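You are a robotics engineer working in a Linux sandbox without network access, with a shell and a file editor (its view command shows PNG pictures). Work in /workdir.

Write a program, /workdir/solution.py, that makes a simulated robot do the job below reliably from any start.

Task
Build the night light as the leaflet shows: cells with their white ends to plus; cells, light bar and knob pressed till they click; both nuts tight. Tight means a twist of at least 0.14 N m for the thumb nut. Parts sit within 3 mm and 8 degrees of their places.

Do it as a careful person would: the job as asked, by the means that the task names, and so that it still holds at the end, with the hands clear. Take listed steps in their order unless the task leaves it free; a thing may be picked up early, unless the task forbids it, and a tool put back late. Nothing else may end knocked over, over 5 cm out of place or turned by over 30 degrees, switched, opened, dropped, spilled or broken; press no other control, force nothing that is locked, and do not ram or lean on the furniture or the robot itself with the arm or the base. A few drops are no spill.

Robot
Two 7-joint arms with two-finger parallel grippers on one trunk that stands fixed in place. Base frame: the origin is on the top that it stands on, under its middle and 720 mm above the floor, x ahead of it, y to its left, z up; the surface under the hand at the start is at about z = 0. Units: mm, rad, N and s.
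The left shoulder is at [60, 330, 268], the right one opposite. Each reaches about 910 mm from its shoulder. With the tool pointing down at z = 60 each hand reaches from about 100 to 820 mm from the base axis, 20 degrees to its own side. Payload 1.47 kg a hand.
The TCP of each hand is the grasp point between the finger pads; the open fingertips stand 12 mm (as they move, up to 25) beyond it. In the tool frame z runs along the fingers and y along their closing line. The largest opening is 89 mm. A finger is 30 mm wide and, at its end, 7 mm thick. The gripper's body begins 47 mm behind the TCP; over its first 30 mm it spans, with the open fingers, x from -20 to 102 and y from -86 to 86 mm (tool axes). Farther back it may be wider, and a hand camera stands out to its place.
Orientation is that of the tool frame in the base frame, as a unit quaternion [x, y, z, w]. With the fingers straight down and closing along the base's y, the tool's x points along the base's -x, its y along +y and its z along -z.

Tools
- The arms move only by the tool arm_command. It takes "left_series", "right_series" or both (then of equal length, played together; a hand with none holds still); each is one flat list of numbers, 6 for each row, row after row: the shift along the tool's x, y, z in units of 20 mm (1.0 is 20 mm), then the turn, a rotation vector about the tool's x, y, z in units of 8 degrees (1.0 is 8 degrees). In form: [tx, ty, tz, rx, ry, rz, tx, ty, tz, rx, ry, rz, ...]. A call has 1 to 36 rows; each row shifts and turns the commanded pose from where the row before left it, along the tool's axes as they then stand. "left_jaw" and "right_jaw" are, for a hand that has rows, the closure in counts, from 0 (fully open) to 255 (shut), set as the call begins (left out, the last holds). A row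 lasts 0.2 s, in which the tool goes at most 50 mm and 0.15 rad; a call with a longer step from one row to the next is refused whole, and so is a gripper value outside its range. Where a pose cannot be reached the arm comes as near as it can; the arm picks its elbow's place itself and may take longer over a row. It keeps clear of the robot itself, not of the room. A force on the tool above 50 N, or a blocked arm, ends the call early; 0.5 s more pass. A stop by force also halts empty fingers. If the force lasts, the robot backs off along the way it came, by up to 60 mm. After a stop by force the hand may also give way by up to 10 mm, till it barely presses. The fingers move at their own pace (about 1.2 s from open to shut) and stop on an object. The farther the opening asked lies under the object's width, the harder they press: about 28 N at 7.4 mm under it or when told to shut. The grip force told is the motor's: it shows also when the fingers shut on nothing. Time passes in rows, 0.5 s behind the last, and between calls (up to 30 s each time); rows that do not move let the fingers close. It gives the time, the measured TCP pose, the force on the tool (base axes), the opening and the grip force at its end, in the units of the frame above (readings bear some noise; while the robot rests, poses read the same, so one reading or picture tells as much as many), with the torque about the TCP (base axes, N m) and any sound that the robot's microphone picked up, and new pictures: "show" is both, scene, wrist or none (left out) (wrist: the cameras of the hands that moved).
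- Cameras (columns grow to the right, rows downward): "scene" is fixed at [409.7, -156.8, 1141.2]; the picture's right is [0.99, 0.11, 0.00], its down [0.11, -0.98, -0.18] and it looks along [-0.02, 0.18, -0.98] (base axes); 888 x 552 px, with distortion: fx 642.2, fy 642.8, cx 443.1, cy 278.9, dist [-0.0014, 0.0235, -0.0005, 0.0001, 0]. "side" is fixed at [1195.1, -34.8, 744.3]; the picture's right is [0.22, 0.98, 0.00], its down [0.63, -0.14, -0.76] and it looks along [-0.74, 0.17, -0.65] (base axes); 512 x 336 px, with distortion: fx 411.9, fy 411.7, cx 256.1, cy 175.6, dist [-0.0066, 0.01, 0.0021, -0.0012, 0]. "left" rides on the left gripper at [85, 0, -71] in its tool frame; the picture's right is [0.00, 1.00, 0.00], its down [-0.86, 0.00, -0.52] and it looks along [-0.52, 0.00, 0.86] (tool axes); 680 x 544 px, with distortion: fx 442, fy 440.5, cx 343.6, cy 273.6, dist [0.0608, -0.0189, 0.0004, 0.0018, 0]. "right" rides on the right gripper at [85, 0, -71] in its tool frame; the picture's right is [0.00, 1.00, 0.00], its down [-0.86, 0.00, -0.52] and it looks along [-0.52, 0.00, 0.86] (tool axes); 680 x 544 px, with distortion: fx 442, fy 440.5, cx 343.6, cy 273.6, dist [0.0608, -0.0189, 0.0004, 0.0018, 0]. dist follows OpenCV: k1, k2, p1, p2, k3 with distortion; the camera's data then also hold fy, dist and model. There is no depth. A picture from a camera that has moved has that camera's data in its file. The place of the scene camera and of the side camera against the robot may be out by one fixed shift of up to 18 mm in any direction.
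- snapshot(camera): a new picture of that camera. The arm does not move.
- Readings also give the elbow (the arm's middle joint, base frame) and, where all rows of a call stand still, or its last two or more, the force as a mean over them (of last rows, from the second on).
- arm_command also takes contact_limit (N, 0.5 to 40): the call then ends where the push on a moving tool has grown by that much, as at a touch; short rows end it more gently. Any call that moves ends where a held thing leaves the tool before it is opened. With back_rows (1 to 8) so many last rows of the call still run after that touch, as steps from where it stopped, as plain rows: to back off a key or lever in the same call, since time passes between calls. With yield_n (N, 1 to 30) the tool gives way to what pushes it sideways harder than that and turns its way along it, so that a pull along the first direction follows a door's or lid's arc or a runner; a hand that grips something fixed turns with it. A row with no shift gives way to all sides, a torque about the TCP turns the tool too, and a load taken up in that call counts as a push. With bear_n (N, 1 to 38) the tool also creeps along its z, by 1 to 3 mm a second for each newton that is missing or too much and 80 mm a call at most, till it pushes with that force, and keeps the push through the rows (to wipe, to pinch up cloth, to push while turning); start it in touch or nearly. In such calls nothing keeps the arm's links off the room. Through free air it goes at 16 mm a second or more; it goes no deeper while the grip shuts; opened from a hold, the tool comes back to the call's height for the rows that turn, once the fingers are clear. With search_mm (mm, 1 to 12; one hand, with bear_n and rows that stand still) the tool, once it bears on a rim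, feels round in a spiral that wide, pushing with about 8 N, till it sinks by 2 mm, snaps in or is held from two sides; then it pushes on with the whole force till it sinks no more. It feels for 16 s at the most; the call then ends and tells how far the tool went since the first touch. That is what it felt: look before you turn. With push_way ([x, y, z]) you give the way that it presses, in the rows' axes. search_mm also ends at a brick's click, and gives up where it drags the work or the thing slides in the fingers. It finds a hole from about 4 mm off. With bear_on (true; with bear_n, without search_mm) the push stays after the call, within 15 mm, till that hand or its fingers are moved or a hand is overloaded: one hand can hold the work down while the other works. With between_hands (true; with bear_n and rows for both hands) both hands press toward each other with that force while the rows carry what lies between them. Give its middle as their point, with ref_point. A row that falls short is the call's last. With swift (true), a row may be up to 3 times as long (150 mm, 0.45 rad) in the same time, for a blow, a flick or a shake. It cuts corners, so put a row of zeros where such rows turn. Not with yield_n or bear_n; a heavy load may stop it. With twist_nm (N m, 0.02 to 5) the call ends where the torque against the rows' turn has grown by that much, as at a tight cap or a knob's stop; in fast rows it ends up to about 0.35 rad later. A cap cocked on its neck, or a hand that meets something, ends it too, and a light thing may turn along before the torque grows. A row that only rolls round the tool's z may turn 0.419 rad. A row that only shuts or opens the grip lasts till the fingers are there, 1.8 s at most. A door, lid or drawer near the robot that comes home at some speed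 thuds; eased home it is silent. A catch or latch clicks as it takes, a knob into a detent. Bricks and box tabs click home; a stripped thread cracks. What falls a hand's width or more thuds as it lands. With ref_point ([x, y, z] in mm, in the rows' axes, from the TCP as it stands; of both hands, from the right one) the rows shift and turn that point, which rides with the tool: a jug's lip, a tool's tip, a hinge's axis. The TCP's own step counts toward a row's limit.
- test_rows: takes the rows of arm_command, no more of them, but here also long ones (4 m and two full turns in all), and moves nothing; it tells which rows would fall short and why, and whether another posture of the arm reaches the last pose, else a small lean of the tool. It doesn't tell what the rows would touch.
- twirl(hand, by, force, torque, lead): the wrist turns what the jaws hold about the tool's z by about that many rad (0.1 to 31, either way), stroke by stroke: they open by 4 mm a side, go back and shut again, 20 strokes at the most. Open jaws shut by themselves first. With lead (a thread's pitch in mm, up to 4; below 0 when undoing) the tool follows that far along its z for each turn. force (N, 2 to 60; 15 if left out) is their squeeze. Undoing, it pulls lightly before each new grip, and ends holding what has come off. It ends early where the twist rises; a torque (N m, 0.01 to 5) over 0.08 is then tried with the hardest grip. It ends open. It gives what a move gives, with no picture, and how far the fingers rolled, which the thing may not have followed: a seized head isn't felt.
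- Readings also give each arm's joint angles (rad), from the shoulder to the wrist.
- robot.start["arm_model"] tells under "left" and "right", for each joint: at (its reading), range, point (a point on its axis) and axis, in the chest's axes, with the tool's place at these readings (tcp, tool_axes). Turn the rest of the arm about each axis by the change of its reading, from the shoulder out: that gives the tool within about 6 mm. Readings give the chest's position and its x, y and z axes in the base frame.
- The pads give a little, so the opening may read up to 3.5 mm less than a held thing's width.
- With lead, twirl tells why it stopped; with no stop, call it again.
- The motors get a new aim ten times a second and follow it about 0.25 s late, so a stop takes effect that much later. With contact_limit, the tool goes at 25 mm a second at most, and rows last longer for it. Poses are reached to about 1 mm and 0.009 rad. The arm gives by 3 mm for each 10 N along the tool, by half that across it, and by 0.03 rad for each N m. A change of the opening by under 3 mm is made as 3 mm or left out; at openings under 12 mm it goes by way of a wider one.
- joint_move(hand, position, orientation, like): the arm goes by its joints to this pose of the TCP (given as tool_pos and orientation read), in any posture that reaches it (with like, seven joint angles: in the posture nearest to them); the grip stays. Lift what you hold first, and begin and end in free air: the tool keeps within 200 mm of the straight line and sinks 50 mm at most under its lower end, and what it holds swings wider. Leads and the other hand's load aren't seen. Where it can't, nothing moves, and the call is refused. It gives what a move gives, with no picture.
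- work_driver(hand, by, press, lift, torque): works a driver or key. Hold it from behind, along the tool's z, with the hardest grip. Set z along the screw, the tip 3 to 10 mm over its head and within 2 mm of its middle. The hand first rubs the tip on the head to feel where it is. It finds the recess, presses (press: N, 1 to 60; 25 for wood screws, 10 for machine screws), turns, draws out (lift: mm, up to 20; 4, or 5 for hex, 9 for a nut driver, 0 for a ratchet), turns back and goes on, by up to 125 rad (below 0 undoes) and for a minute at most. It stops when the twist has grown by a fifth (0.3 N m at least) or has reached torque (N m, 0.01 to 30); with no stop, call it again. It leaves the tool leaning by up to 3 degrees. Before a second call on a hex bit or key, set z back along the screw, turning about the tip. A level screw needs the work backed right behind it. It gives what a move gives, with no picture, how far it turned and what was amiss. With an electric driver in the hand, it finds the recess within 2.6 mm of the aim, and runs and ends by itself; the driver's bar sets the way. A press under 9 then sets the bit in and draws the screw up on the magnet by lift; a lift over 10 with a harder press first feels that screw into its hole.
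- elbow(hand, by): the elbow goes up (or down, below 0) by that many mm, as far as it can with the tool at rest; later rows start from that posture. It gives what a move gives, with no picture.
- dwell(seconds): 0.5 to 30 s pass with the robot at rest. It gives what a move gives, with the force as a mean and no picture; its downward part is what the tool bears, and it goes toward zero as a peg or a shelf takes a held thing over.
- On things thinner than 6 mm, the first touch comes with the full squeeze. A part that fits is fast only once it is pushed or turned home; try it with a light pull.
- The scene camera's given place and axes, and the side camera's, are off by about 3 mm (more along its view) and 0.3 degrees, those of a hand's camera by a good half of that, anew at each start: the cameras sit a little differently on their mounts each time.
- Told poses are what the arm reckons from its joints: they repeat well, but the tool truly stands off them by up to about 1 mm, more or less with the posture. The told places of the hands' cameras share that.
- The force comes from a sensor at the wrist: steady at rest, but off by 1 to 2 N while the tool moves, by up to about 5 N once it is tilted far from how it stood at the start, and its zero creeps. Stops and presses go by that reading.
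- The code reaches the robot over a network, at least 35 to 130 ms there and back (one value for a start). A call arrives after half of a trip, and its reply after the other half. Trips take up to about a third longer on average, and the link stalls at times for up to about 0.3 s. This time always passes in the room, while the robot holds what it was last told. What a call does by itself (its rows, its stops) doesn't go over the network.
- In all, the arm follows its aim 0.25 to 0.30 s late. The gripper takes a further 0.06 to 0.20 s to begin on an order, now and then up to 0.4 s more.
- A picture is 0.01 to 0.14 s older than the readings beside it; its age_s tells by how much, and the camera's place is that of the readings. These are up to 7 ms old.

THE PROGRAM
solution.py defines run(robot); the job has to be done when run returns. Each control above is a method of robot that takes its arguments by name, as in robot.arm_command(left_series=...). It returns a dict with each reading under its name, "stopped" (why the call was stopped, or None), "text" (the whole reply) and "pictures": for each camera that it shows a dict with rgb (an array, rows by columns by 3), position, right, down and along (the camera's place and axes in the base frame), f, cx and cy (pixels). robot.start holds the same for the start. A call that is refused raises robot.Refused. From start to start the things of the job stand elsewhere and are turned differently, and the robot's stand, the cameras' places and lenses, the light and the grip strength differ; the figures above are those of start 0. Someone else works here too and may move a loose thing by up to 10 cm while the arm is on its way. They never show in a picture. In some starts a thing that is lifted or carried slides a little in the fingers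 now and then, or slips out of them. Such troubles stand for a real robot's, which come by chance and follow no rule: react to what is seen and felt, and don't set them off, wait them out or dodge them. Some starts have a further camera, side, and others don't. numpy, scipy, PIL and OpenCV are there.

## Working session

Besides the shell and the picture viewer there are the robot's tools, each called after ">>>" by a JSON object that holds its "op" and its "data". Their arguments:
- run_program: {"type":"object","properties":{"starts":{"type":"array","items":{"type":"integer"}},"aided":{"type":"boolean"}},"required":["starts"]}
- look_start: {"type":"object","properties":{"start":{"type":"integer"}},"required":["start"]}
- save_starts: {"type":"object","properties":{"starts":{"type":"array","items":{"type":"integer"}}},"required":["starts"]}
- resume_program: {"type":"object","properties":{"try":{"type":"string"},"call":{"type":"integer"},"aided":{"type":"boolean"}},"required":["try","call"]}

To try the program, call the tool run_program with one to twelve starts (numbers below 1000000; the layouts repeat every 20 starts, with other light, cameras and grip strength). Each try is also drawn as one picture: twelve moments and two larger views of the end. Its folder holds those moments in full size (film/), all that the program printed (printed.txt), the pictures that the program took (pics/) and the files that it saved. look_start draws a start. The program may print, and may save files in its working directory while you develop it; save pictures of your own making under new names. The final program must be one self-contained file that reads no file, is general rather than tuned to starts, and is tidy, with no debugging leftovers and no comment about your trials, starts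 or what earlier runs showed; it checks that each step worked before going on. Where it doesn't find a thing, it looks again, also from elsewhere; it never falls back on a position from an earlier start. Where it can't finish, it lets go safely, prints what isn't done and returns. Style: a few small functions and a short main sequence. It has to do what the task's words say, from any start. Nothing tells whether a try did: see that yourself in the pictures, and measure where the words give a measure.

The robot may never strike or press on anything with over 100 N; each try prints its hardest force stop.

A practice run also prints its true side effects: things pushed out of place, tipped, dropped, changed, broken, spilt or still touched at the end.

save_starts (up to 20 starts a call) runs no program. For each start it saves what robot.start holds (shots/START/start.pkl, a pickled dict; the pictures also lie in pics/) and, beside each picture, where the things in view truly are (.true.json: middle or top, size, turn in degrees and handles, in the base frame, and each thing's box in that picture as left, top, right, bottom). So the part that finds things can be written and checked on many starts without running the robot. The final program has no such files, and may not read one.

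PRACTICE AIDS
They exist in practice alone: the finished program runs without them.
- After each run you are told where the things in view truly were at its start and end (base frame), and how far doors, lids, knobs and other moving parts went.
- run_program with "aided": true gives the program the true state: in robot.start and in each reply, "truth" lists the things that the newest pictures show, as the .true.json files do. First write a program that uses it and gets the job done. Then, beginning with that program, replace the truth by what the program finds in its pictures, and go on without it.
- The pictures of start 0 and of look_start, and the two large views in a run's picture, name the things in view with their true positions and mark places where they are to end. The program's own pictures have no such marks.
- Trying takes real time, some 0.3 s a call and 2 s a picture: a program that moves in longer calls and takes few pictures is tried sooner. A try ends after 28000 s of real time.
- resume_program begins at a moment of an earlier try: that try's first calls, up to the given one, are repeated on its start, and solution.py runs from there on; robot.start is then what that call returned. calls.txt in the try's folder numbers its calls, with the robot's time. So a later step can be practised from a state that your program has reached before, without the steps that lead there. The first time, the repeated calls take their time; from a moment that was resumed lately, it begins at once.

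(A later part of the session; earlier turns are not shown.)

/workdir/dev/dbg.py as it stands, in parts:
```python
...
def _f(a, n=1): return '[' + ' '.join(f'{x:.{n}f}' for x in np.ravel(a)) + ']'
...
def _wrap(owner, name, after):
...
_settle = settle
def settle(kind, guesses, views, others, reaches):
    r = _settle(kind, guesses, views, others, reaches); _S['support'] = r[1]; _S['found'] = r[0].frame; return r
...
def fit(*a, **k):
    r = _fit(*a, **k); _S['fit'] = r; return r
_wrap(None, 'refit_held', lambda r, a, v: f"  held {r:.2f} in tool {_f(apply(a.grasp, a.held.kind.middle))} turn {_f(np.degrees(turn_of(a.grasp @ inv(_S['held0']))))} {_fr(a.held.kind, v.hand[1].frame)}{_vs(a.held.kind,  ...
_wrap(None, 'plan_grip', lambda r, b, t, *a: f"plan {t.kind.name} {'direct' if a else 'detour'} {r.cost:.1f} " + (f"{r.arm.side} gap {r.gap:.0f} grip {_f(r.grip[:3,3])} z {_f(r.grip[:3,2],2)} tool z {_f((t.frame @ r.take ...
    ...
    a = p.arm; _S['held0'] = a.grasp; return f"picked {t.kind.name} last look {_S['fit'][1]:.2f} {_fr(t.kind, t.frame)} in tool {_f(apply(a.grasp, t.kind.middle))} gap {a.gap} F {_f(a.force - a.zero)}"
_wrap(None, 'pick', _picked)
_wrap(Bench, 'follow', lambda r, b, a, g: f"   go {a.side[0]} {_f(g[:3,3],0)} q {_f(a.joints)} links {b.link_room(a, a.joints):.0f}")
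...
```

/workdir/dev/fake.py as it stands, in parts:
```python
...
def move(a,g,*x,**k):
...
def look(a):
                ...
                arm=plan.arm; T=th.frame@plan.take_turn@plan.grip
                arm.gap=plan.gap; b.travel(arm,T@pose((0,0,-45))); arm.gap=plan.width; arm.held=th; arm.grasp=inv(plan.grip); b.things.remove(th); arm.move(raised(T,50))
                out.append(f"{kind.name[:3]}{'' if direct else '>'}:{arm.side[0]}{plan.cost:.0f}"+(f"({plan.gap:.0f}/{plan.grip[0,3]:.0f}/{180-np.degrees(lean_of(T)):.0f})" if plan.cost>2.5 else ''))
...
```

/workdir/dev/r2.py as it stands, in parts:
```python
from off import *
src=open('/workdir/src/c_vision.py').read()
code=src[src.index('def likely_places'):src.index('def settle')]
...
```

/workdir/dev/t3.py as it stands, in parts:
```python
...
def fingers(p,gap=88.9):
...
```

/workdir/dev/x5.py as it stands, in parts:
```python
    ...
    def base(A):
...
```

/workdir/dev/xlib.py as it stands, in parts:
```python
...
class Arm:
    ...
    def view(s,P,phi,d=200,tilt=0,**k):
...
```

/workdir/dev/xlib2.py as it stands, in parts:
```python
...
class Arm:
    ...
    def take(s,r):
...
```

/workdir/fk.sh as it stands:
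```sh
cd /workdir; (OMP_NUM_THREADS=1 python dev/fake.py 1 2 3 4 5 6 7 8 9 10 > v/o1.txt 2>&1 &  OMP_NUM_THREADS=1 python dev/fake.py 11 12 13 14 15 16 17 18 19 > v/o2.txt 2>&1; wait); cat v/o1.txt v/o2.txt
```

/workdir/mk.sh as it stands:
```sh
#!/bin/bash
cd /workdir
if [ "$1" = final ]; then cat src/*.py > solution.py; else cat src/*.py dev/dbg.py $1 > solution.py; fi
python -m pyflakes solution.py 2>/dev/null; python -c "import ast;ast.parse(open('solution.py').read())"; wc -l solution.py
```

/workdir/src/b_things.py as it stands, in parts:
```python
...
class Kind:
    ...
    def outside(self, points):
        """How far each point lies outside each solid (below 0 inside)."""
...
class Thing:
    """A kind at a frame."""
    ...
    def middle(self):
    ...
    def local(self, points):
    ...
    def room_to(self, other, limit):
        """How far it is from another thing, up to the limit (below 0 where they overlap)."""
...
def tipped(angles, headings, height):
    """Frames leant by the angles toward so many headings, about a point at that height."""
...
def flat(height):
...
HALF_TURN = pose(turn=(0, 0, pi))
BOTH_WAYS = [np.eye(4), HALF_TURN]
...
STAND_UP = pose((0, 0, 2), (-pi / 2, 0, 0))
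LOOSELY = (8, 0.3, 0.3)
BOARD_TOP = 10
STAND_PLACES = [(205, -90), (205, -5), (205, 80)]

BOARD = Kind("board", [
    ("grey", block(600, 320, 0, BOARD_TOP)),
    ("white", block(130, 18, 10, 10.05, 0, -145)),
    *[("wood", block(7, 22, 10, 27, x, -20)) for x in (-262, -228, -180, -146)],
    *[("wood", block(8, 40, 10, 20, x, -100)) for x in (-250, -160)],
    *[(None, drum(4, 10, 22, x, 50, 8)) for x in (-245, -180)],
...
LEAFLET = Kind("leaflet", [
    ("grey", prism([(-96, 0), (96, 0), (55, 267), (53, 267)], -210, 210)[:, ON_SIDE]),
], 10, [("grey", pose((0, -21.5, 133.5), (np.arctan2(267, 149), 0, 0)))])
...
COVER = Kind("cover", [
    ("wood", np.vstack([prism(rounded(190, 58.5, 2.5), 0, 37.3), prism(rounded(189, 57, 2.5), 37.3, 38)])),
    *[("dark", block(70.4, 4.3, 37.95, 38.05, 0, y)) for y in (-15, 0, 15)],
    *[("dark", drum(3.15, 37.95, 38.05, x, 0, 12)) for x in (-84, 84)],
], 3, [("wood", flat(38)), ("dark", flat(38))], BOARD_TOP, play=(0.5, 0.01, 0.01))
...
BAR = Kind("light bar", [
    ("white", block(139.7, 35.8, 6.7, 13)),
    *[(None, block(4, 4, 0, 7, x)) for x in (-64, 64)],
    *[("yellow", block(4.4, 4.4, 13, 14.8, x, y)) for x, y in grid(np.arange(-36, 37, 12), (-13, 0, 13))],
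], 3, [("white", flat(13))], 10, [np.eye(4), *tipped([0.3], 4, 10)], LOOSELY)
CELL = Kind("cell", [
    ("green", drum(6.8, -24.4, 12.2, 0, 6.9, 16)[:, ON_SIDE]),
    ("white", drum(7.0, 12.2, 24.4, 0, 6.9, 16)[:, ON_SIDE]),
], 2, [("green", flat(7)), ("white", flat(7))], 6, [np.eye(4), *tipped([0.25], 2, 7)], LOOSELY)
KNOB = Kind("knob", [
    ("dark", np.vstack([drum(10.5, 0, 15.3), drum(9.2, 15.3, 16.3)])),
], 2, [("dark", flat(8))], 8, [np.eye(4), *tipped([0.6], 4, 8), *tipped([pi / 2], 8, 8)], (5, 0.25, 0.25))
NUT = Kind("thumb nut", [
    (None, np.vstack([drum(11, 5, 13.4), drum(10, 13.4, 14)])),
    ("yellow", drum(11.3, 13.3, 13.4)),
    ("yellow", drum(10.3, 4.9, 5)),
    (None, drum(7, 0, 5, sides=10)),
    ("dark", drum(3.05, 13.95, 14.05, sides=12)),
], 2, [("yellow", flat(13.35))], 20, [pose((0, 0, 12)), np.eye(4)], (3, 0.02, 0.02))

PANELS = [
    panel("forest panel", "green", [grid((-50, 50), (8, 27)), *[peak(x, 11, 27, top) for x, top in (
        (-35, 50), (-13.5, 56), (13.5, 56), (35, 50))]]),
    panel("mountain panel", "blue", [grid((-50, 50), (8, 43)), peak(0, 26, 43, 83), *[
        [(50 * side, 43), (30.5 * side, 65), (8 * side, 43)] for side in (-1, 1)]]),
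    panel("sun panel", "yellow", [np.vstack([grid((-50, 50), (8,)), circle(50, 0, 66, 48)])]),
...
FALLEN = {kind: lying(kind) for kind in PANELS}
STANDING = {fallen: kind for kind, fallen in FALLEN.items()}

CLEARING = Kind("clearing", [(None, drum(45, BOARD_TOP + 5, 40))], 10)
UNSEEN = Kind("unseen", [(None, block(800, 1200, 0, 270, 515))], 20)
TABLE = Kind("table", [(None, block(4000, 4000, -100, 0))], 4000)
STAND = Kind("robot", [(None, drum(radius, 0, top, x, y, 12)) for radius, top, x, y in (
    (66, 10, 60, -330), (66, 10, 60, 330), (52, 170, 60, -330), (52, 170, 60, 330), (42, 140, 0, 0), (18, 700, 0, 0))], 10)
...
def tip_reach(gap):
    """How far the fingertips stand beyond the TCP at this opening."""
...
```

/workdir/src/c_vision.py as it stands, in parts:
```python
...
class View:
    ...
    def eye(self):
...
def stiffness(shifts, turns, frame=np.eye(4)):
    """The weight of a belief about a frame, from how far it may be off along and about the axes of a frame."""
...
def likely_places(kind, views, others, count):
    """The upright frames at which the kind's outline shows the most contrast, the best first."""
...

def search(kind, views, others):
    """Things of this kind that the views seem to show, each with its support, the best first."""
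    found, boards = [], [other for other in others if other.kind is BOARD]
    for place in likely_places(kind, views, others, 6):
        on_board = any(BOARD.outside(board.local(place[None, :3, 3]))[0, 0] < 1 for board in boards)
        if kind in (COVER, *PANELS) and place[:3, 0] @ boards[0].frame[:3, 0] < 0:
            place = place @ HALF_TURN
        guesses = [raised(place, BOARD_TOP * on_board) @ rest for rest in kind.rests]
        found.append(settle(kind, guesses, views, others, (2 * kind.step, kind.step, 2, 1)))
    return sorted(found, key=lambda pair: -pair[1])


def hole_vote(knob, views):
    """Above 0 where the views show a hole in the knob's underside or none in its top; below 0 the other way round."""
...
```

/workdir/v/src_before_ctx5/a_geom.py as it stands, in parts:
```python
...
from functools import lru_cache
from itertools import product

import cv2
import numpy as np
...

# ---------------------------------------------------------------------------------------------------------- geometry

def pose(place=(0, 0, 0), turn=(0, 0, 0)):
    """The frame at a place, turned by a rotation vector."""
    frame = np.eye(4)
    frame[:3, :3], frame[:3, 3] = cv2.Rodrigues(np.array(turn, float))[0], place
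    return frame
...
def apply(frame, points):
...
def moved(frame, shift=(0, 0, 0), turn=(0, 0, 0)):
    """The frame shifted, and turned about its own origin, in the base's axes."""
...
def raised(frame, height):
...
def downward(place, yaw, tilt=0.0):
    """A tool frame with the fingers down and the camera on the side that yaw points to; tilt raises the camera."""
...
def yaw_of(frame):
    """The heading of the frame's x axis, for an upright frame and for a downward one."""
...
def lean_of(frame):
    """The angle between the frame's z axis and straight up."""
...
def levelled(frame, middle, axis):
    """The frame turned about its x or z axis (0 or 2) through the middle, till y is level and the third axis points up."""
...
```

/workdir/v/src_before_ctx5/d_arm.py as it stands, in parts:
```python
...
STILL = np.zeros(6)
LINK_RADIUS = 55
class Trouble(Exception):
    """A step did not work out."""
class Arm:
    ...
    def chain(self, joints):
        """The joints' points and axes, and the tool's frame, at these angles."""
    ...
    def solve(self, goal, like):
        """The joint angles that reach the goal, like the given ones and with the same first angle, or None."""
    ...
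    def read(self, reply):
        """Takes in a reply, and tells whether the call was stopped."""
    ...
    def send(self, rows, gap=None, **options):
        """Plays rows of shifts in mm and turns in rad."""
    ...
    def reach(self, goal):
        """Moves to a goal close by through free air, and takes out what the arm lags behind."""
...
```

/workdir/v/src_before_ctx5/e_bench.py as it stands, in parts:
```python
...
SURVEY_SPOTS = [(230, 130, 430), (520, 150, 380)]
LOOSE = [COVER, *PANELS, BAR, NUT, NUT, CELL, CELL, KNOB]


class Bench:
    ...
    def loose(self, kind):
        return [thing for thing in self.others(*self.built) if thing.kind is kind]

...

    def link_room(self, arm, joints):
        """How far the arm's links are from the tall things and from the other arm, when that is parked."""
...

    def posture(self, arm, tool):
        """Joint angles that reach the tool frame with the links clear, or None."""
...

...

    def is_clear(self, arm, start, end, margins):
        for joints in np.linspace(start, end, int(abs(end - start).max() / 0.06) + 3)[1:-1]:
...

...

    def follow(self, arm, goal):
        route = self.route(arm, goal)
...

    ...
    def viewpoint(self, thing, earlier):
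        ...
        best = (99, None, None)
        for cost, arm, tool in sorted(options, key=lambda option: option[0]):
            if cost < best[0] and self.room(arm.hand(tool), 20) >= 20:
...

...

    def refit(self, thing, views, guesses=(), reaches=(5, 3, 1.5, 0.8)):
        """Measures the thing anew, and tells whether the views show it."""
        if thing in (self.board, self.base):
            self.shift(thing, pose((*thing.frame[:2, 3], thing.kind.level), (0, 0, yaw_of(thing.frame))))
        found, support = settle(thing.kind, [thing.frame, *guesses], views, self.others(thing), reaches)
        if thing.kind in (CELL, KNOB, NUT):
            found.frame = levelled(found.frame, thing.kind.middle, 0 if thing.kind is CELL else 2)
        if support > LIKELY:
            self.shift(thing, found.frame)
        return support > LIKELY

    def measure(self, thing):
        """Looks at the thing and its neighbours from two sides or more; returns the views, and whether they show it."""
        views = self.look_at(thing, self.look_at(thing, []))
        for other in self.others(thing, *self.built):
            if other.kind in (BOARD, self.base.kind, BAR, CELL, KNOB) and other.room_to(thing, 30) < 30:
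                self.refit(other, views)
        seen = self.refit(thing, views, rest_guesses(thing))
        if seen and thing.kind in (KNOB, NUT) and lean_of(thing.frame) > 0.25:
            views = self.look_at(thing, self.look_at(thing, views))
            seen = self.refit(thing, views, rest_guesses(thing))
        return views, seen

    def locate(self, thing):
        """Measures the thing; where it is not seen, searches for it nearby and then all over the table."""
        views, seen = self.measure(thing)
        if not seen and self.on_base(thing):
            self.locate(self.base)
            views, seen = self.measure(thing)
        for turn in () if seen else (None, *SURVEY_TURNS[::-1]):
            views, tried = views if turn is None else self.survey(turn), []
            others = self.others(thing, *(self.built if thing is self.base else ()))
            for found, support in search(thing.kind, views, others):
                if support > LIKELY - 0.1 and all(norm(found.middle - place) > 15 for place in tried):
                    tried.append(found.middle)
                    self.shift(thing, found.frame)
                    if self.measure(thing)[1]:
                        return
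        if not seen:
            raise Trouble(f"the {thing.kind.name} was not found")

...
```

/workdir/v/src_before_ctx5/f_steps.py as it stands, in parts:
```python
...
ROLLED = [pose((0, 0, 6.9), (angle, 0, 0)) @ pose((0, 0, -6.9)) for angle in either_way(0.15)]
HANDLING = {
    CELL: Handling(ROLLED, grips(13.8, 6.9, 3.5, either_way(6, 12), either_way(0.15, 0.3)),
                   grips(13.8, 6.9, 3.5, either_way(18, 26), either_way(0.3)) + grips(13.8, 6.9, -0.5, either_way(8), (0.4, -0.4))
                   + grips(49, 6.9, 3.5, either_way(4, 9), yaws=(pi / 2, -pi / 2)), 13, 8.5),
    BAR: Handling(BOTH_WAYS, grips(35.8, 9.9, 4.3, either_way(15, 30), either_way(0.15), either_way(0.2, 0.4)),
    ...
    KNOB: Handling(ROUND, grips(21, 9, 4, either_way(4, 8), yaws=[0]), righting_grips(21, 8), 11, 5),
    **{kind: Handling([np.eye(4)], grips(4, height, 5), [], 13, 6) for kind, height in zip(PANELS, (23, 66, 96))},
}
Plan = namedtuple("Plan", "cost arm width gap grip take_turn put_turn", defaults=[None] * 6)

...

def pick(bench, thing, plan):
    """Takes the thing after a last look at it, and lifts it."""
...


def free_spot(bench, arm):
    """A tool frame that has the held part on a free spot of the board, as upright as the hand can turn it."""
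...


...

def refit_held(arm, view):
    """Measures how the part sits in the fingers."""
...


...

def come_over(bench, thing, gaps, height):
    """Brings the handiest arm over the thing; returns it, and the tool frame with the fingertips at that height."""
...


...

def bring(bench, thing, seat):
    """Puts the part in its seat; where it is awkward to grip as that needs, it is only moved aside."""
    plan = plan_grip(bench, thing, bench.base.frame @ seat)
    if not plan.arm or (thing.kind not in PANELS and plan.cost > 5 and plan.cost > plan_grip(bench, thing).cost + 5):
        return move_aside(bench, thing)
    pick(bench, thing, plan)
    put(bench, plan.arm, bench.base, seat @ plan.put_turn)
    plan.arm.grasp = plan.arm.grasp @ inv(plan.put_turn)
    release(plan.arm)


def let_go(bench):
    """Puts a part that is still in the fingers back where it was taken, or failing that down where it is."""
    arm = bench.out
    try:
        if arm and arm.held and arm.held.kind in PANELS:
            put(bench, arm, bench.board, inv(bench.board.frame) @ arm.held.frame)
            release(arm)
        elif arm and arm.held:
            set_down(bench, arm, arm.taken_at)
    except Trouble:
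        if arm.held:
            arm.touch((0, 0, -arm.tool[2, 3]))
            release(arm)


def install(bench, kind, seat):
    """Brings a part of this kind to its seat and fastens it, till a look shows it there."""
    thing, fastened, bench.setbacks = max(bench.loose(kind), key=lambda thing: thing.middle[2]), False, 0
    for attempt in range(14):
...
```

```bash
cd /workdir; cat > dev/ed.py <<'EOF'
B,C,D,E,F=[f'/workdir/src/{x}.py' for x in ('b_things','c_vision','d_arm','e_bench','f_steps')]
A='/workdir/src/a_geom.py'; G='/workdir/dev/dbg.py'
def sub(path, old, new):
    s=open(path).read(); assert s.count(old)==1, (path, s.count(old), old); open(path,'w').write(s.replace(old,new))
def between(path, start, end, new):
    """replace from start (inclusive) up to end (exclusive)"""
    s=open(path).read(); i=s.index(start); j=s.index(end,i) if end else len(s); open(path,'w').write(s[:i]+new+s[j:])
EOF
PYTHONPATH=dev python - <<'EOF'
from ed import *
sub(E,'''LOOSE = [COVER, *PANELS, BAR, NUT, NUT, CELL, CELL, KNOB]
''','')
sub(B,'''STANDING = {fallen: kind for kind, fallen in FALLEN.items()}
''','''STANDING = {fallen: kind for kind, fallen in FALLEN.items()}
PARTS = [COVER, *PANELS, BAR, NUT, NUT, CELL, CELL, KNOB]
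SMALL = [CELL, KNOB, NUT]
''')
sub(B,'[pose((0, 0, 12)), np.eye(4)], (3, 0.02, 0.02))','[flat(12), np.eye(4), NUT_FLIP, *tipped([pi / 2], 8, 8)], (3, 0.02, 0.02))')
sub(B,'''LOOSELY =''','''KNOB_FLIP, NUT_FLIP = pose((0, 0, 16.3), (pi, 0, 0)), pose((0, 0, 14), (pi, 0, 0))
LOOSELY =''')
between(C,'def settle(','def search(','''def is_possible(thing, others):
    """Whether the thing is neither on top of a known one of its kind nor, if it is small, inside another."""
    return all(norm(thing.middle - other.middle) > 10 if other.kind is thing.kind else thing.kind not in SMALL
               or other.kind.outside(other.local(thing.middle[None])).min() > -3 for other in others)


def settle(kind, guesses, views, others, reaches):
    """The best fit from these guesses, as a thing, and its support. The first guess is trusted a little more."""
    def tried(guess, play, reaches, bonus):
        belief = stiffness((20, 20, play[0]), (*play[1:], 0.3), pose(turn=(0, 0, yaw_of(guess))))
        frame, support = fit(kind, guess, belief, views, others, reaches)
        support *= is_possible(Thing(kind, frame), others)
        return support + bonus, Thing(kind, frame), support

    fits = [tried(guesses[0], kind.play, reaches[-2:], 0.03)]
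    fits += [tried(guess, kind.play, reaches, 0.03 * (guess is guesses[0])) for guess in guesses]
    best = max(fits, key=first)
    if kind in PARTS:
        best = max(best, tried(best[1].frame, LOOSELY, reaches, -0.05), key=first)
    return best[1:]


''')
sub(A,'from itertools import product\n','from itertools import product\nfrom operator import itemgetter\n')
sub(A,'''# ---------------------------------------------------------------------------------------------------------- geometry

''','''# ---------------------------------------------------------------------------------------------------------- geometry

first = itemgetter(0)


''')
sub(C,'''    found, boards = [], [other for other in others if other.kind is BOARD]
    for place in likely_places(kind, views, others, 6):
        on_board = any(BOARD.outside(board.local(place[None, :3, 3]))[0, 0] < 1 for board in boards)
        if kind in (COVER, *PANELS) and place[:3, 0] @ boards[0].frame[:3, 0] < 0:
            place = place @ HALF_TURN
        guesses = [raised(place, BOARD_TOP * on_board) @ rest for rest in kind.rests]
''','''    found, boards = [], [other for other in others if other.kind is BOARD]
    for place in likely_places(kind, views, others, 6):
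        if kind in (COVER, *PANELS) and place[:3, 0] @ boards[0].frame[:3, 0] < 0:
            place = place @ HALF_TURN
        guesses = [raised(place, floor_under(apply(place, kind.middle), boards)) @ rest for rest in kind.rests]
''')
sub(C,'''def search(''','''def floor_under(point, boards):
    return BOARD_TOP * any((abs(board.local(point)[:2]) < BOARD.half[:2] + 1).all() for board in boards)


def search(''')
# bench
sub(E,'if thing.kind is kind]','if thing.kind.name == kind.name]')
between(E,'    def link_room(','    def posture(','''    def partner(self, arm):
        return self.arms[arm is self.arms[0]]

    def link_room(self, arm, joints, other_links=None):
        """How far the arm's links are from the tall things and from the other arm's, which is parked if not told."""
        tall = [apply(thing.frame, thing.kind.surface) for thing in self.things if thing.kind in (STAND, LEAFLET, UNSEEN)]
        links, other_links = arm.links(joints), self.partner(arm).parked_links if other_links is None else other_links
        return min(cdist(links, np.vstack(tall)).min(), cdist(links, other_links).min() - LINK_RADIUS) - LINK_RADIUS

''')
between(E,'    def is_clear(','    def follow(','''    def rooms(self, arm, joints):
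        """How far the hand and the links are from everything in this posture, with the other arm where it is now."""
        hand, other = arm.hand(arm.chain(joints)[2]), self.partner(arm)
        limit = min(part.room_to(thing, 15) for part, thing in product(hand, other.hand(other.tool)))
        return np.array([self.room(hand, limit), self.link_room(arm, joints, other.links(other.joints))])

    def is_clear(self, arm, start, end, margins):
        way = np.linspace(start, end, int(abs(end - start).max() / 0.06) + 3)[1:-1]
        return all((self.rooms(arm, joints) >= margins).all() for joints in way)

    def route(self, arm, goal):
        """Postures that lead to the goal clear of everything: up, across and down."""
        ends = [arm.joints, arm.parked_joints if goal is arm.parking else self.posture(arm, goal)]
        if ends[1] is None:
            raise Trouble("a pose is out of reach")
        rooms = np.minimum(*(self.rooms(arm, end) for end in ends))
        floor = 100 if norm((goal - arm.tool)[:2, 3]) > 80 else 0
        lifts = [np.maximum((0, 40, 90, 160, 240, 330), floor - frame[2, 3]) for frame in (arm.tool, goal)]
        stops = [[arm.solve(raised(frame, lift), joints) if lift else joints for lift in heights]
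                 for frame, joints, heights in zip((arm.tool, goal), ends, lifts)]
        for wanted, (up, down) in product((15, 6), sorted(product(range(6), repeat=2), key=sum)):
            route, margins = [ends[0], stops[0][up], stops[1][down], ends[1]], np.minimum(rooms, wanted) - 2
            if all(joints is not None for joints in route) and all(
                    self.is_clear(arm, route[n], route[n + 1], margins) for n in (1, 0, 2)):
                return route
        raise Trouble("no clear way was found")

''')
s=open(E).read().replace('LOOSE','PARTS').replace('key=lambda option: option[0]','key=first'); open(E,'w').write(s)
s=open(F).read().replace('key=lambda option: option[0]','key=first'); open(F,'w').write(s)
between(E,'    def refit(self',None,'''    def refit(self, thing, views, guesses=(), reaches=(5, 3, 1.5, 0.8)):
        """Measures the thing anew, and tells whether the views show it."""
        if thing in (self.board, self.base):
            self.shift(thing, pose((*thing.frame[:2, 3], thing.kind.level), (0, 0, yaw_of(thing.frame))))
        found, support = settle(thing.kind, [thing.frame, *guesses], views, self.others(thing), reaches)
        if thing.kind is KNOB and hole_vote(found, views) < 0:
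            found, support = settle(KNOB, [found.frame @ KNOB_FLIP], views, self.others(thing), reaches)
        if thing.kind in SMALL:
            found.frame = levelled(found.frame, thing.kind.middle, 0 if thing.kind is CELL else 2)
        if support > LIKELY:
            self.shift(thing, found.frame)
        return support > LIKELY

    def rest_guesses(self, thing):
        """Other ways in which a part may lie on its spot, at its height or on what is under it."""
        floor, flips = floor_under(thing.middle, [self.board]), BOTH_WAYS[:1 + (thing.kind is CELL)]
        rests = [pose((0, 0, floor), (0, 0, yaw_of(thing.frame))) @ flip @ rest for rest in thing.kind.rests for flip in flips]
        return [moved(rest, (thing.middle - apply(rest, thing.kind.middle)) * (1, 1, kept))
                for rest in rests for kept in (1, 0) if thing is not self.base]

    def measure(self, thing):
        """Looks at the thing and its neighbours from two sides or more; returns the views, and whether they show it."""
        views = self.look_at(thing, self.look_at(thing, []))
        for other in self.others(thing, *self.built):
            if other.kind in (BOARD, self.base.kind, BAR, CELL, KNOB) and other.room_to(thing, 30) < 30:
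                self.refit(other, views)
        seen = self.refit(thing, views, self.rest_guesses(thing))
        if seen and thing.kind in (KNOB, NUT) and lean_of(thing.frame) > 0.25:
            views = self.look_at(thing, self.look_at(thing, views))
            seen = self.refit(thing, views, self.rest_guesses(thing))
        return views, seen

    def locate(self, thing):
        """Measures the thing; where it is not seen, searches for it nearby and then all over the table."""
        views, seen = self.measure(thing)
        if not seen and self.on_base(thing):
            self.locate(self.base)
            views, seen = self.measure(thing)
        kinds = [kind for kind in dict.fromkeys([thing.kind, *PANELS, *STANDING]) if kind.name == thing.kind.name]
        for turn in () if seen else (None, *SURVEY_TURNS[::-1]):
            views, tried = views if turn is None else self.survey(turn), []
            others = self.others(thing, *(self.built if thing is self.base else ()))
            for found, support in sorted((pair for kind in kinds for pair in search(kind, views, others)), key=lambda pair: -pair[1]):
                if support > LIKELY - 0.1 and all(norm(found.middle - place) > 15 for place in tried):
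                    tried.append(found.middle)
                    thing.kind = found.kind
                    self.shift(thing, found.frame)
                    if self.measure(thing)[1]:
                        return
        if not seen:
            raise Trouble(f"the {thing.kind.name} was not found")
''')
# handling
sub(F,'''[], 13, 6) for kind, height in zip(PANELS, (23, 66, 96))},
}''','''[], 13, 2.5) for kind, height in zip(PANELS, (23, 66, 96))},
    **dict.fromkeys(STANDING, Handling([np.eye(4)], [], TAB_GRIPS, 0, 0)),
}''')
sub(F,'''HANDLING = {''','''TAB_GRIPS = [(4 * lift, 70, downward((0, -9, lift + tip_reach(70)), yaw)) for lift in (0.5, 1.2, 1.9) for yaw in (pi / 2, -pi / 2)]
HANDLING = {''')
sub(F,'+ grips(49, 6.9, 3.5, either_way(4, 9), yaws=(pi / 2, -pi / 2))','+ grips(49, 6.9, 3.5, either_way(4, 9), either_way(0.25, 0.5), yaws=(pi / 2, -pi / 2))')
between(F,'def pick(','def free_spot(','''def take(bench, thing, plan):
    """Closes the fingers on the thing, from close by and after a last look at it."""
    arm, name = plan.arm, thing.kind.name
    belief = stiffness((3, 3, 0.5), (0.01, 0.01, 0.03), arm.tool if thing.kind in PANELS else np.eye(4))
    thing.frame, support = fit(thing.kind, thing.frame, belief, [arm.look()], bench.others(thing))
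    if support < LIKELY:
        raise Trouble(f"the {name} is not where it was")
    goal = thing.frame @ plan.take_turn @ plan.grip
    arm.reach(goal @ pose((0, 0, -26 if thing.kind in (COVER, *PANELS) else -16)))
    if arm.touch(goal[:3, 2] * (inv(arm.tool) @ goal)[2, 3]):
        arm.move(raised(arm.aim, 0.7))
    deep_enough = (inv(arm.tool) @ goal)[2, 3] < 2.5
    if deep_enough:
        arm.grip(0)
    if not deep_enough or not -4 < arm.gap - plan.width < 2:
        arm.grip(plan.gap)
        arm.move(goal @ pose((0, 0, -45)))
        raise Trouble(f"the {name} was not caught")
    in_hand = inv(arm.tool) @ thing.frame @ plan.take_turn
    arm.held, arm.taken_at = thing, arm.aim
    arm.grasp = moved(in_hand, (0, -apply(in_hand, thing.kind.middle)[1], 0))


def pick(bench, thing, plan):
    """Takes the thing and lifts it."""
    arm = plan.arm
    arm.grip(plan.gap)
    bench.travel(arm, thing.frame @ plan.take_turn @ plan.grip @ pose((0, 0, -45)))
    take(bench, thing, plan)
    arm.move(raised(arm.aim, 20), 4)
    arm.move(raised(arm.aim, 30))


''')
between(F,'def refit_held(','def come_over(','''def plan_handover(bench, giver, target):
    """Where a fallen panel is best held out, how the other hand then has it, and that hand's grip."""
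    taker, options = bench.partner(giver), []
    for place, yaw, turn, (_, _, grip) in product(
            MEETING_SPOTS, either_way(0.5), BOTH_WAYS, HANDLING[STANDING[giver.held.kind]].grips):
        frame = pose(place, (0, 0, yaw + pi * (giver.inward < 0))) @ pose(turn=(-pi / 4, 0, 0))
        giving, taking = frame @ inv(giver.grasp @ STAND_UP), frame @ turn @ grip
        cost = bench.strain(giver, giving) + bench.strain(taker, taking) + bench.strain(taker, target @ grip) + bench.whim()
        options.append((cost + abs(yaw) - bench.room(giver.hand(giving) + taker.hand(taking), 25), giving, turn, grip))
    return min(options, key=first)[1:]


def hand_over(bench, giver, target):
    """Passes a fallen panel, held by the ends of its tab, to the other hand, which takes it by its faces."""
    panel, taker = giver.held, bench.partner(giver)
    giving, turn, grip = plan_handover(bench, giver, target)
    bench.travel(giver, giving)
    upright = Thing(STANDING[panel.kind], giver.tool @ giver.grasp @ STAND_UP @ turn)
    try:
        taker.grip(20)
        bench.follow(taker, upright.frame @ grip @ pose((0, 0, -45)))
        take(bench, upright, Plan(0, taker, 4, 20, grip, np.eye(4)))
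        panel.kind, taker.held, taker.taken_at, bench.out = upright.kind, panel, target @ grip, taker
        release(giver)
    finally:
        idle = bench.partner(bench.out)
        bench.follow(idle, idle.parking)


def refit_held(arm, view, grasp):
    """Measures how the part sits in the fingers, which took it with this grasp."""
    kind, tool = arm.held.kind, view.hand.pop() and view.hand[0].frame
    along, pitch = (0.15, 0.004) if kind in (NUT, KNOB, *PANELS) else (3, 0.03)
    belief = stiffness((along, 0.4, 2), (0.1 if kind is BAR else 0.005, pitch, 0.004), tool)
    frame, support = fit(kind, tool @ grasp, belief, [view], [], (4, 2.5, 1.5, 0.8))
    if support > LIKELY - 0.1:
        arm.grasp = inv(tool) @ frame
    view.hand.append(Thing(kind, tool @ arm.grasp))
    return support


def tap_rim(arm, tool):
    """Taps the held panel on the rim beside its slot, which shows how far it has slid in the fingers."""
    arm.reach(raised(tool, 16))
    if arm.touch((0, 0, -22)):
        arm.grasp = pose((0, 0, (arm.tool - tool)[2, 3])) @ arm.grasp
    arm.move(raised(arm.tool, 8), 4)


def put(bench, arm, anchor, seat):
    """Lowers the held part into its seat, which is given in the anchor's frame, and leaves it gripped."""
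    kind, handling, grasp = arm.held.kind, HANDLING[arm.held.kind], arm.grasp

    def goal(height, side=0):
        return raised(anchor.frame @ seat @ pose((0, side, 0)) @ inv(arm.grasp), height)

    def aside():
        options = [goal(handling.entry + 30) @ pose((0, side, 0)) for side in (-45, 45)]
        return max(options, key=lambda tool: (bench.posture(arm, tool) is not None, bench.room(arm.hand(tool), 20),
                                              anchor.local(tool[:3, 3])[1]))

    bench.travel(arm, aside())
    views = [arm.look()]
    refit_held(arm, views[0], grasp)
    if not bench.refit(anchor, views, reaches=(8, 5, 3, 1.5, 0.8)):
        raise Trouble(f"the {anchor.kind.name} is not where it was")
    for offset in [(0, 0), (1, 0), (-1, 0), (0, 1), (0, -1), (2, 0), (-2, 0)]:
        bench.travel(arm, goal(handling.entry + 14))
        views = [views[0], arm.look()]
        refit_held(arm, views[1], grasp)
        bench.refit(anchor, views, reaches=(3, 1.5, 0.8))
        if kind in PANELS:
            tap_rim(arm, goal(SLOT_DEPTH, 6))
        arm.reach(goal(handling.entry + 5) @ pose((*offset, 0)))
        for _ in range(3):
            arm.touch((0, 0, (goal(-3) - arm.tool)[2, 3]))
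            if (arm.tool - goal(0))[2, 3] < handling.slack:
                return
            arm.push(4)
        arm.move(raised(arm.aim, handling.entry + 8), 4)
    raise Trouble(f"the {kind.name} does not go in")


''')
sub(F,"    kind, tool = arm.held.kind, view.hand.pop() and view.hand[0].frame\n","    kind, tool = view.hand.pop().kind, view.hand[0].frame\n")
sub(F,"Plan = namedtuple(","MEETING_SPOTS = [(480, 0, 170), (540, -60, 220), (440, -80, 300)]\nPlan = namedtuple(")
sub(B,"STAND_PLACES = [(205, -90), (205, -5), (205, 80)]","STAND_PLACES = [(205, -90), (205, -5), (205, 80)]\nSLOT_DEPTH = 8")
between(F,'def bring(','def install(','''def bring(bench, thing, seat):
    """Puts the part in its seat; where it is awkward to grip as that needs, it is only moved aside."""
    plan = plan_grip(bench, thing, None if thing.kind in STANDING else bench.base.frame @ seat)
    if not plan.arm or (plan.cost > 5 and plan.cost > plan_grip(bench, thing).cost + 5 and thing.kind not in PANELS):
        return move_aside(bench, thing)
    pick(bench, thing, plan)
    if thing.kind in STANDING:
        hand_over(bench, plan.arm, bench.base.frame @ seat)
    put(bench, bench.out, bench.base, seat @ plan.put_turn)
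    bench.out.grasp = bench.out.grasp @ inv(plan.put_turn)
    release(bench.out)


def let_go(bench):
    """Puts a part that is still in the fingers back in its stand or where it was taken, or else down where it is."""
    arm = bench.out
    try:
        if arm and arm.held and arm.held.kind in PANELS:
            put(bench, arm, bench.board, pose((*STAND_PLACES[PANELS.index(arm.held.kind)], 22 - SLOT_DEPTH)))
            release(arm)
        elif arm and arm.held:
            set_down(bench, arm, arm.taken_at)
    except Trouble:
        if arm.held:
            arm.touch((0, 0, -arm.tool[2, 3]))
            release(arm)


''')
sub(G,"lambda r, a, v: f\"  held","lambda r, a, v, g: f\"  held")
sub(G,"_wrap(None, 'pick', _picked)","_wrap(None, 'take', _picked)\n_wrap(None, 'tap_rim', lambda r, a, t: f\"   tapped {_f(apply(a.grasp, a.held.kind.middle))}\")\n_wrap(None, 'hand_over', lambda r, *a: 'handed over')")
EOF
./mk.sh; sed -i 's/arm.held=th; arm.grasp=inv(plan.grip); b.things.remove(th)/arm.held=th; arm.grasp=inv(plan.grip); b.things.remove(th)/' dev/fake.py; time ./fk.sh
```

```text
1433 solution.pybash: ./fk.sh: Permission denied

real	0m0.003s
user	0m0.000s
sys	0m0.001s
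```

```bash
cd /workdir; time bash fk.sh
```

```text
1 cel:r6(27/-12/0) cel:r1 lig:r0 cov:r1 thu:r0 thu:l1 kno:l0 for:l1 mou:l1 sun:l0 18s 82
2 cel:l1 cel:l3(27/6/0) lig:l1 cov:l1 thu:l0 thu:l0 kno:l9(34/8/33) for:l1 mou:l1 sun:l1 22s 74
3 cel:l1 cel:l1 lig:l3(49/30/0) cov:l1 thu:l0 thu:l0 kno:l0 for:l2 mou:l1 sun:l1 17s 73
4 cel:l5(27/5/17) cel>:l6(62/0/23) [lean 0] cel:l1 lig:l7(49/-27/8) cov:l1 thu:l0 thu:l0 kno:l0 for:l0 mou:l1 sun:l1 18s 83
5 cel:l1 cel:r0 lig:r8(49/27/8) cov:r0 thu:r0 thu:r0 kno>:r6(34/-23/21) [lean 20] kno:r0 for:l0 mou:l0 sun:l0 22s 86
6 cel>:r2 [lean 0] cel:r1 cel>:r1 [lean 0] cel:r1 lig:r0 cov:r0 thu:r0 thu:l1 kno:l3(34/8/0) for:l1 mou:l1 sun:l1 20s 91
7 cel:l1 cel:r1 lig:r9(49/-27/9) cov:r0 thu:r0 thu:r0 kno:r0 for:l0 mou:l0 sun:l0 26s 76
8 cel>:r3(27/-26/0) [lean 0] cel:r1 cel:r1 lig:l3(49/-0/0) cov:l0 thu:l0 thu:l0 kno>:l12(34/-23/13) [lean 54] kno:l0 for:l1 mou:l1 sun:l0 32s 97
9 cel:r4(27/0/0) cel:r3(21/6/0) lig:r8(49/27/8) cov:r0 thu:r0 thu:r0 kno:r1 for:l0 mou:l0 sun:l0 24s 80
10 cel:l1 cel>:r4(21/-18/0) [lean 0] cel:r1 lig:r2 cov:r1 thu:r1 thu:r0 kno:r1 for:l2 mou:l0 sun:l0 29s 86
11 cel:r2 cel>:r1 [lean 0] cel:r1 lig:r4(49/30/0) cov:r0 thu:r0 thu:l1 kno:l1 for:l1 mou:l1 sun:l0 24s 89
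12 cel>:r2 [lean 0] cel:r1 cel:r2 lig:l6(49/27/9) cov:l0 thu:l0 thu:l0 kno:l0 for:l1 mou:l1 sun:l1 26s 87
13 cel>:l1 [lean 0] cel:l1 cel:l1 lig:r5(49/0/11) cov:r0 thu:l1 thu:l0 kno:l1 for:l1 mou:l1 sun:l1 34s 84
14 cel>:l6(27/3/24) [lean 0] cel:l1 cel:l1 lig:l8(49/27/8) cov:l1 thu:l0 thu:l0 kno>:l16(34/-23/25) [lean 66] kno:l0 for:l1 mou:l1 sun:l1 25s 88
15 cel:l3(27/6/9) cel:r1 lig>:l11(49/-47/13) [lean 11] lig:l0 cov:l1 thu:l0 thu:l0 kno:r14(28/-8/39) for:l1 mou:l1 sun:l1 21s 101
16 cel:l2 cel:l1 lig:l2 cov:l1 thu:l0 thu:l0 kno:l1 for:l2 mou:l0 sun:l0 14s 71
17 cel>:l1 [lean 0] cel:l1 cel:l3(27/6/0) lig:r5(49/0/11) cov:r1 thu:l1 thu:l0 kno:l1 for:l2 mou:l1 sun:l1 37s 87
18 cel>:r1 [lean 0] cel:r1 cel:r1 lig:l9(49/27/9) cov:l0 thu:l0 thu:l0 kno:r8(34/8/0) for:l1 mou:l1 sun:l0 36s 101
19 cel:l1 cel:r0 lig:r0 cov:r0 thu:r0 thu:l1 kno:r1 for:l1 mou:l1 sun:l1 26s 93
real	4m10.321s
user	7m39.179s
sys	0m0.305s
```

```bash
cd /workdir; cat > dev/x_drop.py <<'EOF'

# ---- drop drill: lets each part fall once on its way, to exercise the recovery
_put, _dropped = put, set()
def put(bench, arm, anchor, seat):
    thing = arm.held
    if thing in _dropped or thing.kind not in _DROP or anchor is not bench.base: return _put(bench, arm, anchor, seat)
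    _dropped.add(thing); rng = np.random.default_rng(int(abs(arm.tool[:3, 3].sum()) * 1000))
    goal = raised(anchor.frame @ seat @ inv(arm.grasp), HANDLING[thing.kind].entry + 30)
    q = bench.posture(arm, goal); f = rng.uniform(0.15, 0.8)
    mid = arm.chain(arm.joints + f * (q - arm.joints))[2]; mid = raised(mid, max(0, max(goal[2, 3], arm.tool[2, 3]) + 10 - mid[2, 3]))
    while bench.room(arm.hand(mid), 12) < 12: mid = raised(mid, 10)
    bench.travel(arm, mid)
    d = (goal - mid)[:3, 3] * (1, 1, 0); d = inv(mid)[:3, :3] @ d / norm(d) * rng.uniform(4, 14)
    arm.held = None; thing.frame = raised(arm.tool @ arm.grasp, (arm.taken_at - arm.tool)[2, 3])
    arm.send([np.r_[d, 0, 0, 0]] * 3, arm.gap + 8); arm.aim = arm.tool; arm.send([STILL] * 5)
    raise Trouble(f"DRILL dropped {thing.kind.name} at {_f(mid[:3, 3], 0)}")
EOF
cat dev/x_drop.py > dev/x_dropA.py; cat >> dev/x_dropA.py <<'EOF'
_DROP = PANELS
STEPS = [STEPS[3], *STEPS[7:]]
EOF
./mk.sh dev/x_dropA.py
```

```text
1451 solution.py
```

>>> {"op": "run_program", "data": {"starts": [101,102,103,105,107,109], "aided": true}}

```text
start 101: the program ran to its end; ended at 221 s after 116 calls; force stops 0; side effects: none; picture: runs/017_start101/film.png
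truly, at the start (base frame, mm): slotted cover middle [413.0, 87.0, 29.0], turned -100.0 degrees; forest panel middle [580.0, 305.0, 38.0], turned 90.0 degrees; mountain panel middle [495.0, 305.0, 52.0], turned 90.0 degrees; sun panel middle [408.0, 305.0, 68.0], turned 90.0 degrees; battery cell middle [477.0, -242.0, 7.0], turned 126.0 degrees; battery cell middle [529.0, -143.0, 17.0], turned 178.0 degrees; light bar middle [551.0, -51.0, 21.0], turned 162.0 degrees; thumb nut middle [440.0, -145.0, 29.0], turned 90.0 degrees; thumb nut middle [440.0, -80.0, 29.0], turned 90.0 degrees; dimmer knob middle [331.0, -103.0, 18.0], turned 8.0 degrees; night light leaflet middle [172.0, -12.0, 133.0], turned 94.0 degrees; night light kit board middle [490.0, 100.0, 14.0], turned 90.0 degrees; night light base middle [520.0, 100.0, 39.0], turned 90.0 degrees
truly, at the end (base frame, mm): slotted cover middle [501.0, 101.0, 39.0], turned -90.0 degrees; forest panel middle [581.0, 232.0, 12.0], turned 116.0 degrees; mountain panel middle [495.0, 305.0, 52.0], turned 90.0 degrees; sun panel middle [408.0, 305.0, 68.0], turned 90.0 degrees; battery cell middle [477.0, -242.0, 7.0], turned 126.0 degrees; battery cell middle [529.0, -143.0, 17.0], turned 178.0 degrees; light bar middle [551.0, -51.0, 21.0], turned 162.0 degrees; thumb nut middle [440.0, -145.0, 29.0], turned 90.0 degrees; thumb nut middle [440.0, -80.0, 29.0], turned 90.0 degrees; dimmer knob middle [331.0, -103.0, 18.0], turned 8.0 degrees
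DRILL dropped forest panel at [565 224 147]
no grip was found for the forest panel
no grip was found for the forest panel
no grip was found for the forest panel
no grip was found for the forest panel
no grip was found for the forest panel
the forest panel could not be put in its place; not done: forest panel, mountain panel, sun panel

start 102: the program ran to its end; ended at 272 s after 148 calls; force stops 0; side effects: none; picture: runs/017_start102/film.png
truly, at the start (base frame, mm): slotted cover middle [359.0, 115.0, 29.0], turned -123.0 degrees; forest panel middle [626.0, 88.0, 38.0], turned 45.0 degrees; mountain panel middle [566.0, 148.0, 52.0], turned 45.0 degrees; sun panel middle [505.0, 210.0, 68.0], turned 45.0 degrees; battery cell middle [194.0, -252.0, 7.0], turned -152.0 degrees; battery cell middle [83.0, -167.0, 7.0], turned 137.0 degrees; light bar middle [329.0, -254.0, 20.0], turned -11.0 degrees; thumb nut middle [209.0, -131.0, 29.0], turned 45.0 degrees; thumb nut middle [255.0, -85.0, 29.0], turned 45.0 degrees; dimmer knob middle [425.0, -226.0, 12.0], turned -166.0 degrees; night light base middle [438.0, -14.0, 39.0], turned 45.0 degrees
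truly, at the end (base frame, mm): slotted cover middle [425.0, -2.0, 39.0], turned -135.0 degrees; forest panel middle [497.0, 19.0, 46.0], turned 46.0 degrees; mountain panel middle [566.0, 148.0, 52.0], turned 45.0 degrees; sun panel middle [505.0, 210.0, 68.0], turned 45.0 degrees; battery cell middle [194.0, -252.0, 7.0], turned -152.0 degrees; battery cell middle [83.0, -167.0, 7.0], turned 137.0 degrees; light bar middle [329.0, -254.0, 20.0], turned -11.0 degrees; thumb nut middle [209.0, -131.0, 29.0], turned 45.0 degrees; thumb nut middle [255.0, -85.0, 29.0], turned 45.0 degrees; dimmer knob middle [425.0, -226.0, 12.0], turned -166.0 degrees; night light leaflet middle [257.0, 278.0, 133.0], turned 44.0 degrees
DRILL dropped forest panel at [516 18 145]
no grip was found for the forest panel
no grip was found for the forest panel
no grip was found for the forest panel
the forest panel is not where it was
the forest panel is not where it was
the forest panel could not be put in its place; not done: forest panel, mountain panel, sun panel

start 103: the program ran to its end; ended at 527 s after 303 calls; force stops 0; side effects: none; picture: runs/017_start103/film.png
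truly, at the start (base frame, mm): slotted cover middle [343.0, 81.0, 29.0], turned 45.0 degrees; forest panel middle [626.0, 88.0, 38.0], turned 45.0 degrees; mountain panel middle [566.0, 148.0, 52.0], turned 45.0 degrees; sun panel middle [505.0, 210.0, 68.0], turned 45.0 degrees; battery cell middle [177.0, -214.0, 7.0], turned 84.0 degrees; battery cell middle [161.0, -85.0, 17.0], turned -24.0 degrees; light bar middle [311.0, -249.0, 20.0], turned -137.0 degrees; thumb nut middle [209.0, -131.0, 29.0], turned 45.0 degrees; thumb nut middle [255.0, -85.0, 29.0], turned 45.0 degrees; dimmer knob middle [496.0, -132.0, 18.0], turned -64.0 degrees; night light leaflet middle [255.0, 277.0, 133.0], turned 42.0 degrees; night light kit board middle [417.0, 7.0, 14.0], turned 45.0 degrees; night light base middle [438.0, -14.0, 39.0], turned 45.0 degrees
truly, at the end (base frame, mm): slotted cover middle [425.0, -1.0, 39.0], turned 45.0 degrees; forest panel middle [436.0, -12.0, 77.0], turned 45.0 degrees; mountain panel middle [425.0, -1.0, 91.0], turned 45.0 degrees; sun panel middle [414.0, 9.0, 108.0], turned 45.0 degrees; battery cell middle [177.0, -214.0, 7.0], turned 84.0 degrees; battery cell middle [161.0, -85.0, 17.0], turned -24.0 degrees; light bar middle [311.0, -249.0, 20.0], turned -137.0 degrees; thumb nut middle [209.0, -131.0, 29.0], turned 45.0 degrees; thumb nut middle [255.0, -85.0, 29.0], turned 45.0 degrees; dimmer knob middle [496.0, -132.0, 18.0], turned -64.0 degrees; night light leaflet middle [260.0, 274.0, 133.0], turned 43.0 degrees
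DRILL dropped forest panel at [542 51 148]
DRILL dropped mountain panel at [509 74 189]
DRILL dropped sun panel at [467 94 218]

start 105: the program ran to its end; ended at 326 s after 176 calls; force stops 0; side effects: none; picture: runs/017_start105/film.png
truly, at the start (base frame, mm): slotted cover middle [367.0, 35.0, 29.0], turned 106.0 degrees; forest panel middle [580.0, 205.0, 38.0], turned 90.0 degrees; mountain panel middle [495.0, 205.0, 52.0], turned 90.0 degrees; sun panel middle [410.0, 205.0, 68.0], turned 90.0 degrees; battery cell middle [527.0, -338.0, 7.0], turned -25.0 degrees; battery cell middle [380.0, -164.0, 17.0], turned -35.0 degrees; light bar middle [535.0, -162.0, 19.0], turned -169.0 degrees; thumb nut middle [440.0, -245.0, 29.0], turned 90.0 degrees; thumb nut middle [440.0, -180.0, 29.0], turned 90.0 degrees; dimmer knob middle [663.0, -213.0, 11.0], turned -98.0 degrees; night light base middle [520.0, 0.0, 39.0], turned 90.0 degrees; night light kit board middle [490.0, 0.0, 14.0], turned 90.0 degrees; night light leaflet middle [181.0, -31.0, 133.0], turned 94.0 degrees
truly, at the end (base frame, mm): slotted cover middle [502.0, -1.0, 39.0], turned 90.0 degrees; forest panel middle [517.0, -1.0, 77.0], turned 90.0 degrees; mountain panel middle [409.0, 54.0, 12.0], turned 60.0 degrees; sun panel middle [410.0, 205.0, 68.0], turned 90.0 degrees; battery cell middle [527.0, -338.0, 7.0], turned -25.0 degrees; battery cell middle [380.0, -164.0, 17.0], turned -35.0 degrees; light bar middle [535.0, -162.0, 19.0], turned -169.0 degrees; thumb nut middle [440.0, -245.0, 29.0], turned 90.0 degrees; thumb nut middle [440.0, -180.0, 29.0], turned 90.0 degrees; dimmer knob middle [663.0, -213.0, 11.0], turned -98.0 degrees
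DRILL dropped forest panel at [572 151 146]
DRILL dropped mountain panel at [511 62 208]
no grip was found for the mountain panel
no grip was found for the mountain panel
no grip was found for the mountain panel
no grip was found for the mountain panel
no grip was found for the mountain panel
the mountain panel could not be put in its place; not done: mountain panel, sun panel

start 107: the program ran to its end; ended at 362 s after 213 calls; force stops 0; side effects: none; picture: runs/017_start107/film.png
truly, at the start (base frame, mm): slotted cover middle [374.0, -31.0, 29.0], turned 68.0 degrees; forest panel middle [580.0, 205.0, 38.0], turned 90.0 degrees; mountain panel middle [495.0, 205.0, 52.0], turned 90.0 degrees; sun panel middle [408.0, 205.0, 68.0], turned 90.0 degrees; battery cell middle [468.0, -343.0, 7.0], turned -154.0 degrees; battery cell middle [365.0, -216.0, 17.0], turned -77.0 degrees; light bar middle [613.0, -155.0, 18.0], turned -86.0 degrees; thumb nut middle [440.0, -245.0, 29.0], turned 90.0 degrees; thumb nut middle [440.0, -180.0, 29.0], turned 90.0 degrees; dimmer knob middle [553.0, -208.0, 18.0], turned -80.0 degrees; night light base middle [520.0, 0.0, 39.0], turned 90.0 degrees; night light kit board middle [490.0, 0.0, 14.0], turned 90.0 degrees; night light leaflet middle [176.0, -37.0, 133.0], turned 89.0 degrees
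truly, at the end (base frame, mm): slotted cover middle [500.0, -1.0, 39.0], turned 90.0 degrees; forest panel middle [515.0, -1.0, 77.0], turned 90.0 degrees; mountain panel middle [402.0, 29.0, 12.0], turned 44.0 degrees; sun panel middle [409.0, 205.0, 68.0], turned 90.0 degrees; battery cell middle [468.0, -343.0, 7.0], turned -154.0 degrees; battery cell middle [365.0, -216.0, 17.0], turned -77.0 degrees; light bar middle [614.0, -155.0, 18.0], turned -86.0 degrees; thumb nut middle [440.0, -245.0, 29.0], turned 90.0 degrees; thumb nut middle [440.0, -180.0, 29.0], turned 90.0 degrees; dimmer knob middle [553.0, -208.0, 18.0], turned -80.0 degrees
DRILL dropped forest panel at [566 123 145]
DRILL dropped mountain panel at [509 54 209]
no grip was found for the mountain panel
no grip was found for the mountain panel
no grip was found for the mountain panel
no grip was found for the mountain panel
no grip was found for the mountain panel
the mountain panel could not be put in its place; not done: mountain panel, sun panel

start 109: the program ran to its end; ended at 365 s after 194 calls; force stops 0; side effects: none; picture: runs/017_start109/film.png
truly, at the start (base frame, mm): slotted cover middle [385.0, 0.0, 29.0], turned 90.0 degrees; forest panel middle [580.0, 205.0, 38.0], turned 90.0 degrees; mountain panel middle [495.0, 205.0, 52.0], turned 90.0 degrees; sun panel middle [408.0, 205.0, 68.0], turned 90.0 degrees; battery cell middle [479.0, -324.0, 7.0], turned -148.0 degrees; battery cell middle [381.0, -307.0, 15.0], turned 98.0 degrees; light bar middle [627.0, -160.0, 17.0], turned -78.0 degrees; thumb nut middle [440.0, -245.0, 29.0], turned 90.0 degrees; thumb nut middle [440.0, -180.0, 29.0], turned 90.0 degrees; dimmer knob middle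 [567.0, -272.0, 18.0], turned 157.0 degrees; night light leaflet middle [204.0, 33.0, 133.0], turned 87.0 degrees; night light kit board middle [490.0, 0.0, 14.0], turned 90.0 degrees; night light base middle [520.0, 0.0, 39.0], turned 90.0 degrees
truly, at the end (base frame, mm): slotted cover middle [502.0, -1.0, 39.0], turned 90.0 degrees; forest panel middle [518.0, -1.0, 77.0], turned 90.0 degrees; mountain panel middle [512.0, 249.0, 47.0], turned -90.0 degrees; sun panel middle [408.0, 205.0, 68.0], turned 90.0 degrees; battery cell middle [479.0, -324.0, 7.0], turned -148.0 degrees; battery cell middle [381.0, -307.0, 15.0], turned 98.0 degrees; light bar middle [627.0, -160.0, 17.0], turned -78.0 degrees; thumb nut middle [440.0, -245.0, 29.0], turned 90.0 degrees; thumb nut middle [440.0, -180.0, 29.0], turned 90.0 degrees; dimmer knob middle [567.0, -272.0, 18.0], turned 157.0 degrees
DRILL dropped forest panel at [565 118 146]
DRILL dropped mountain panel at [513 99 188]
no grip was found for the mountain panel
no grip was found for the mountain panel
no grip was found for the mountain panel
no grip was found for the mountain panel
no grip was found for the mountain panel
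the mountain panel could not be put in its place; not done: mountain panel, sun panel
```

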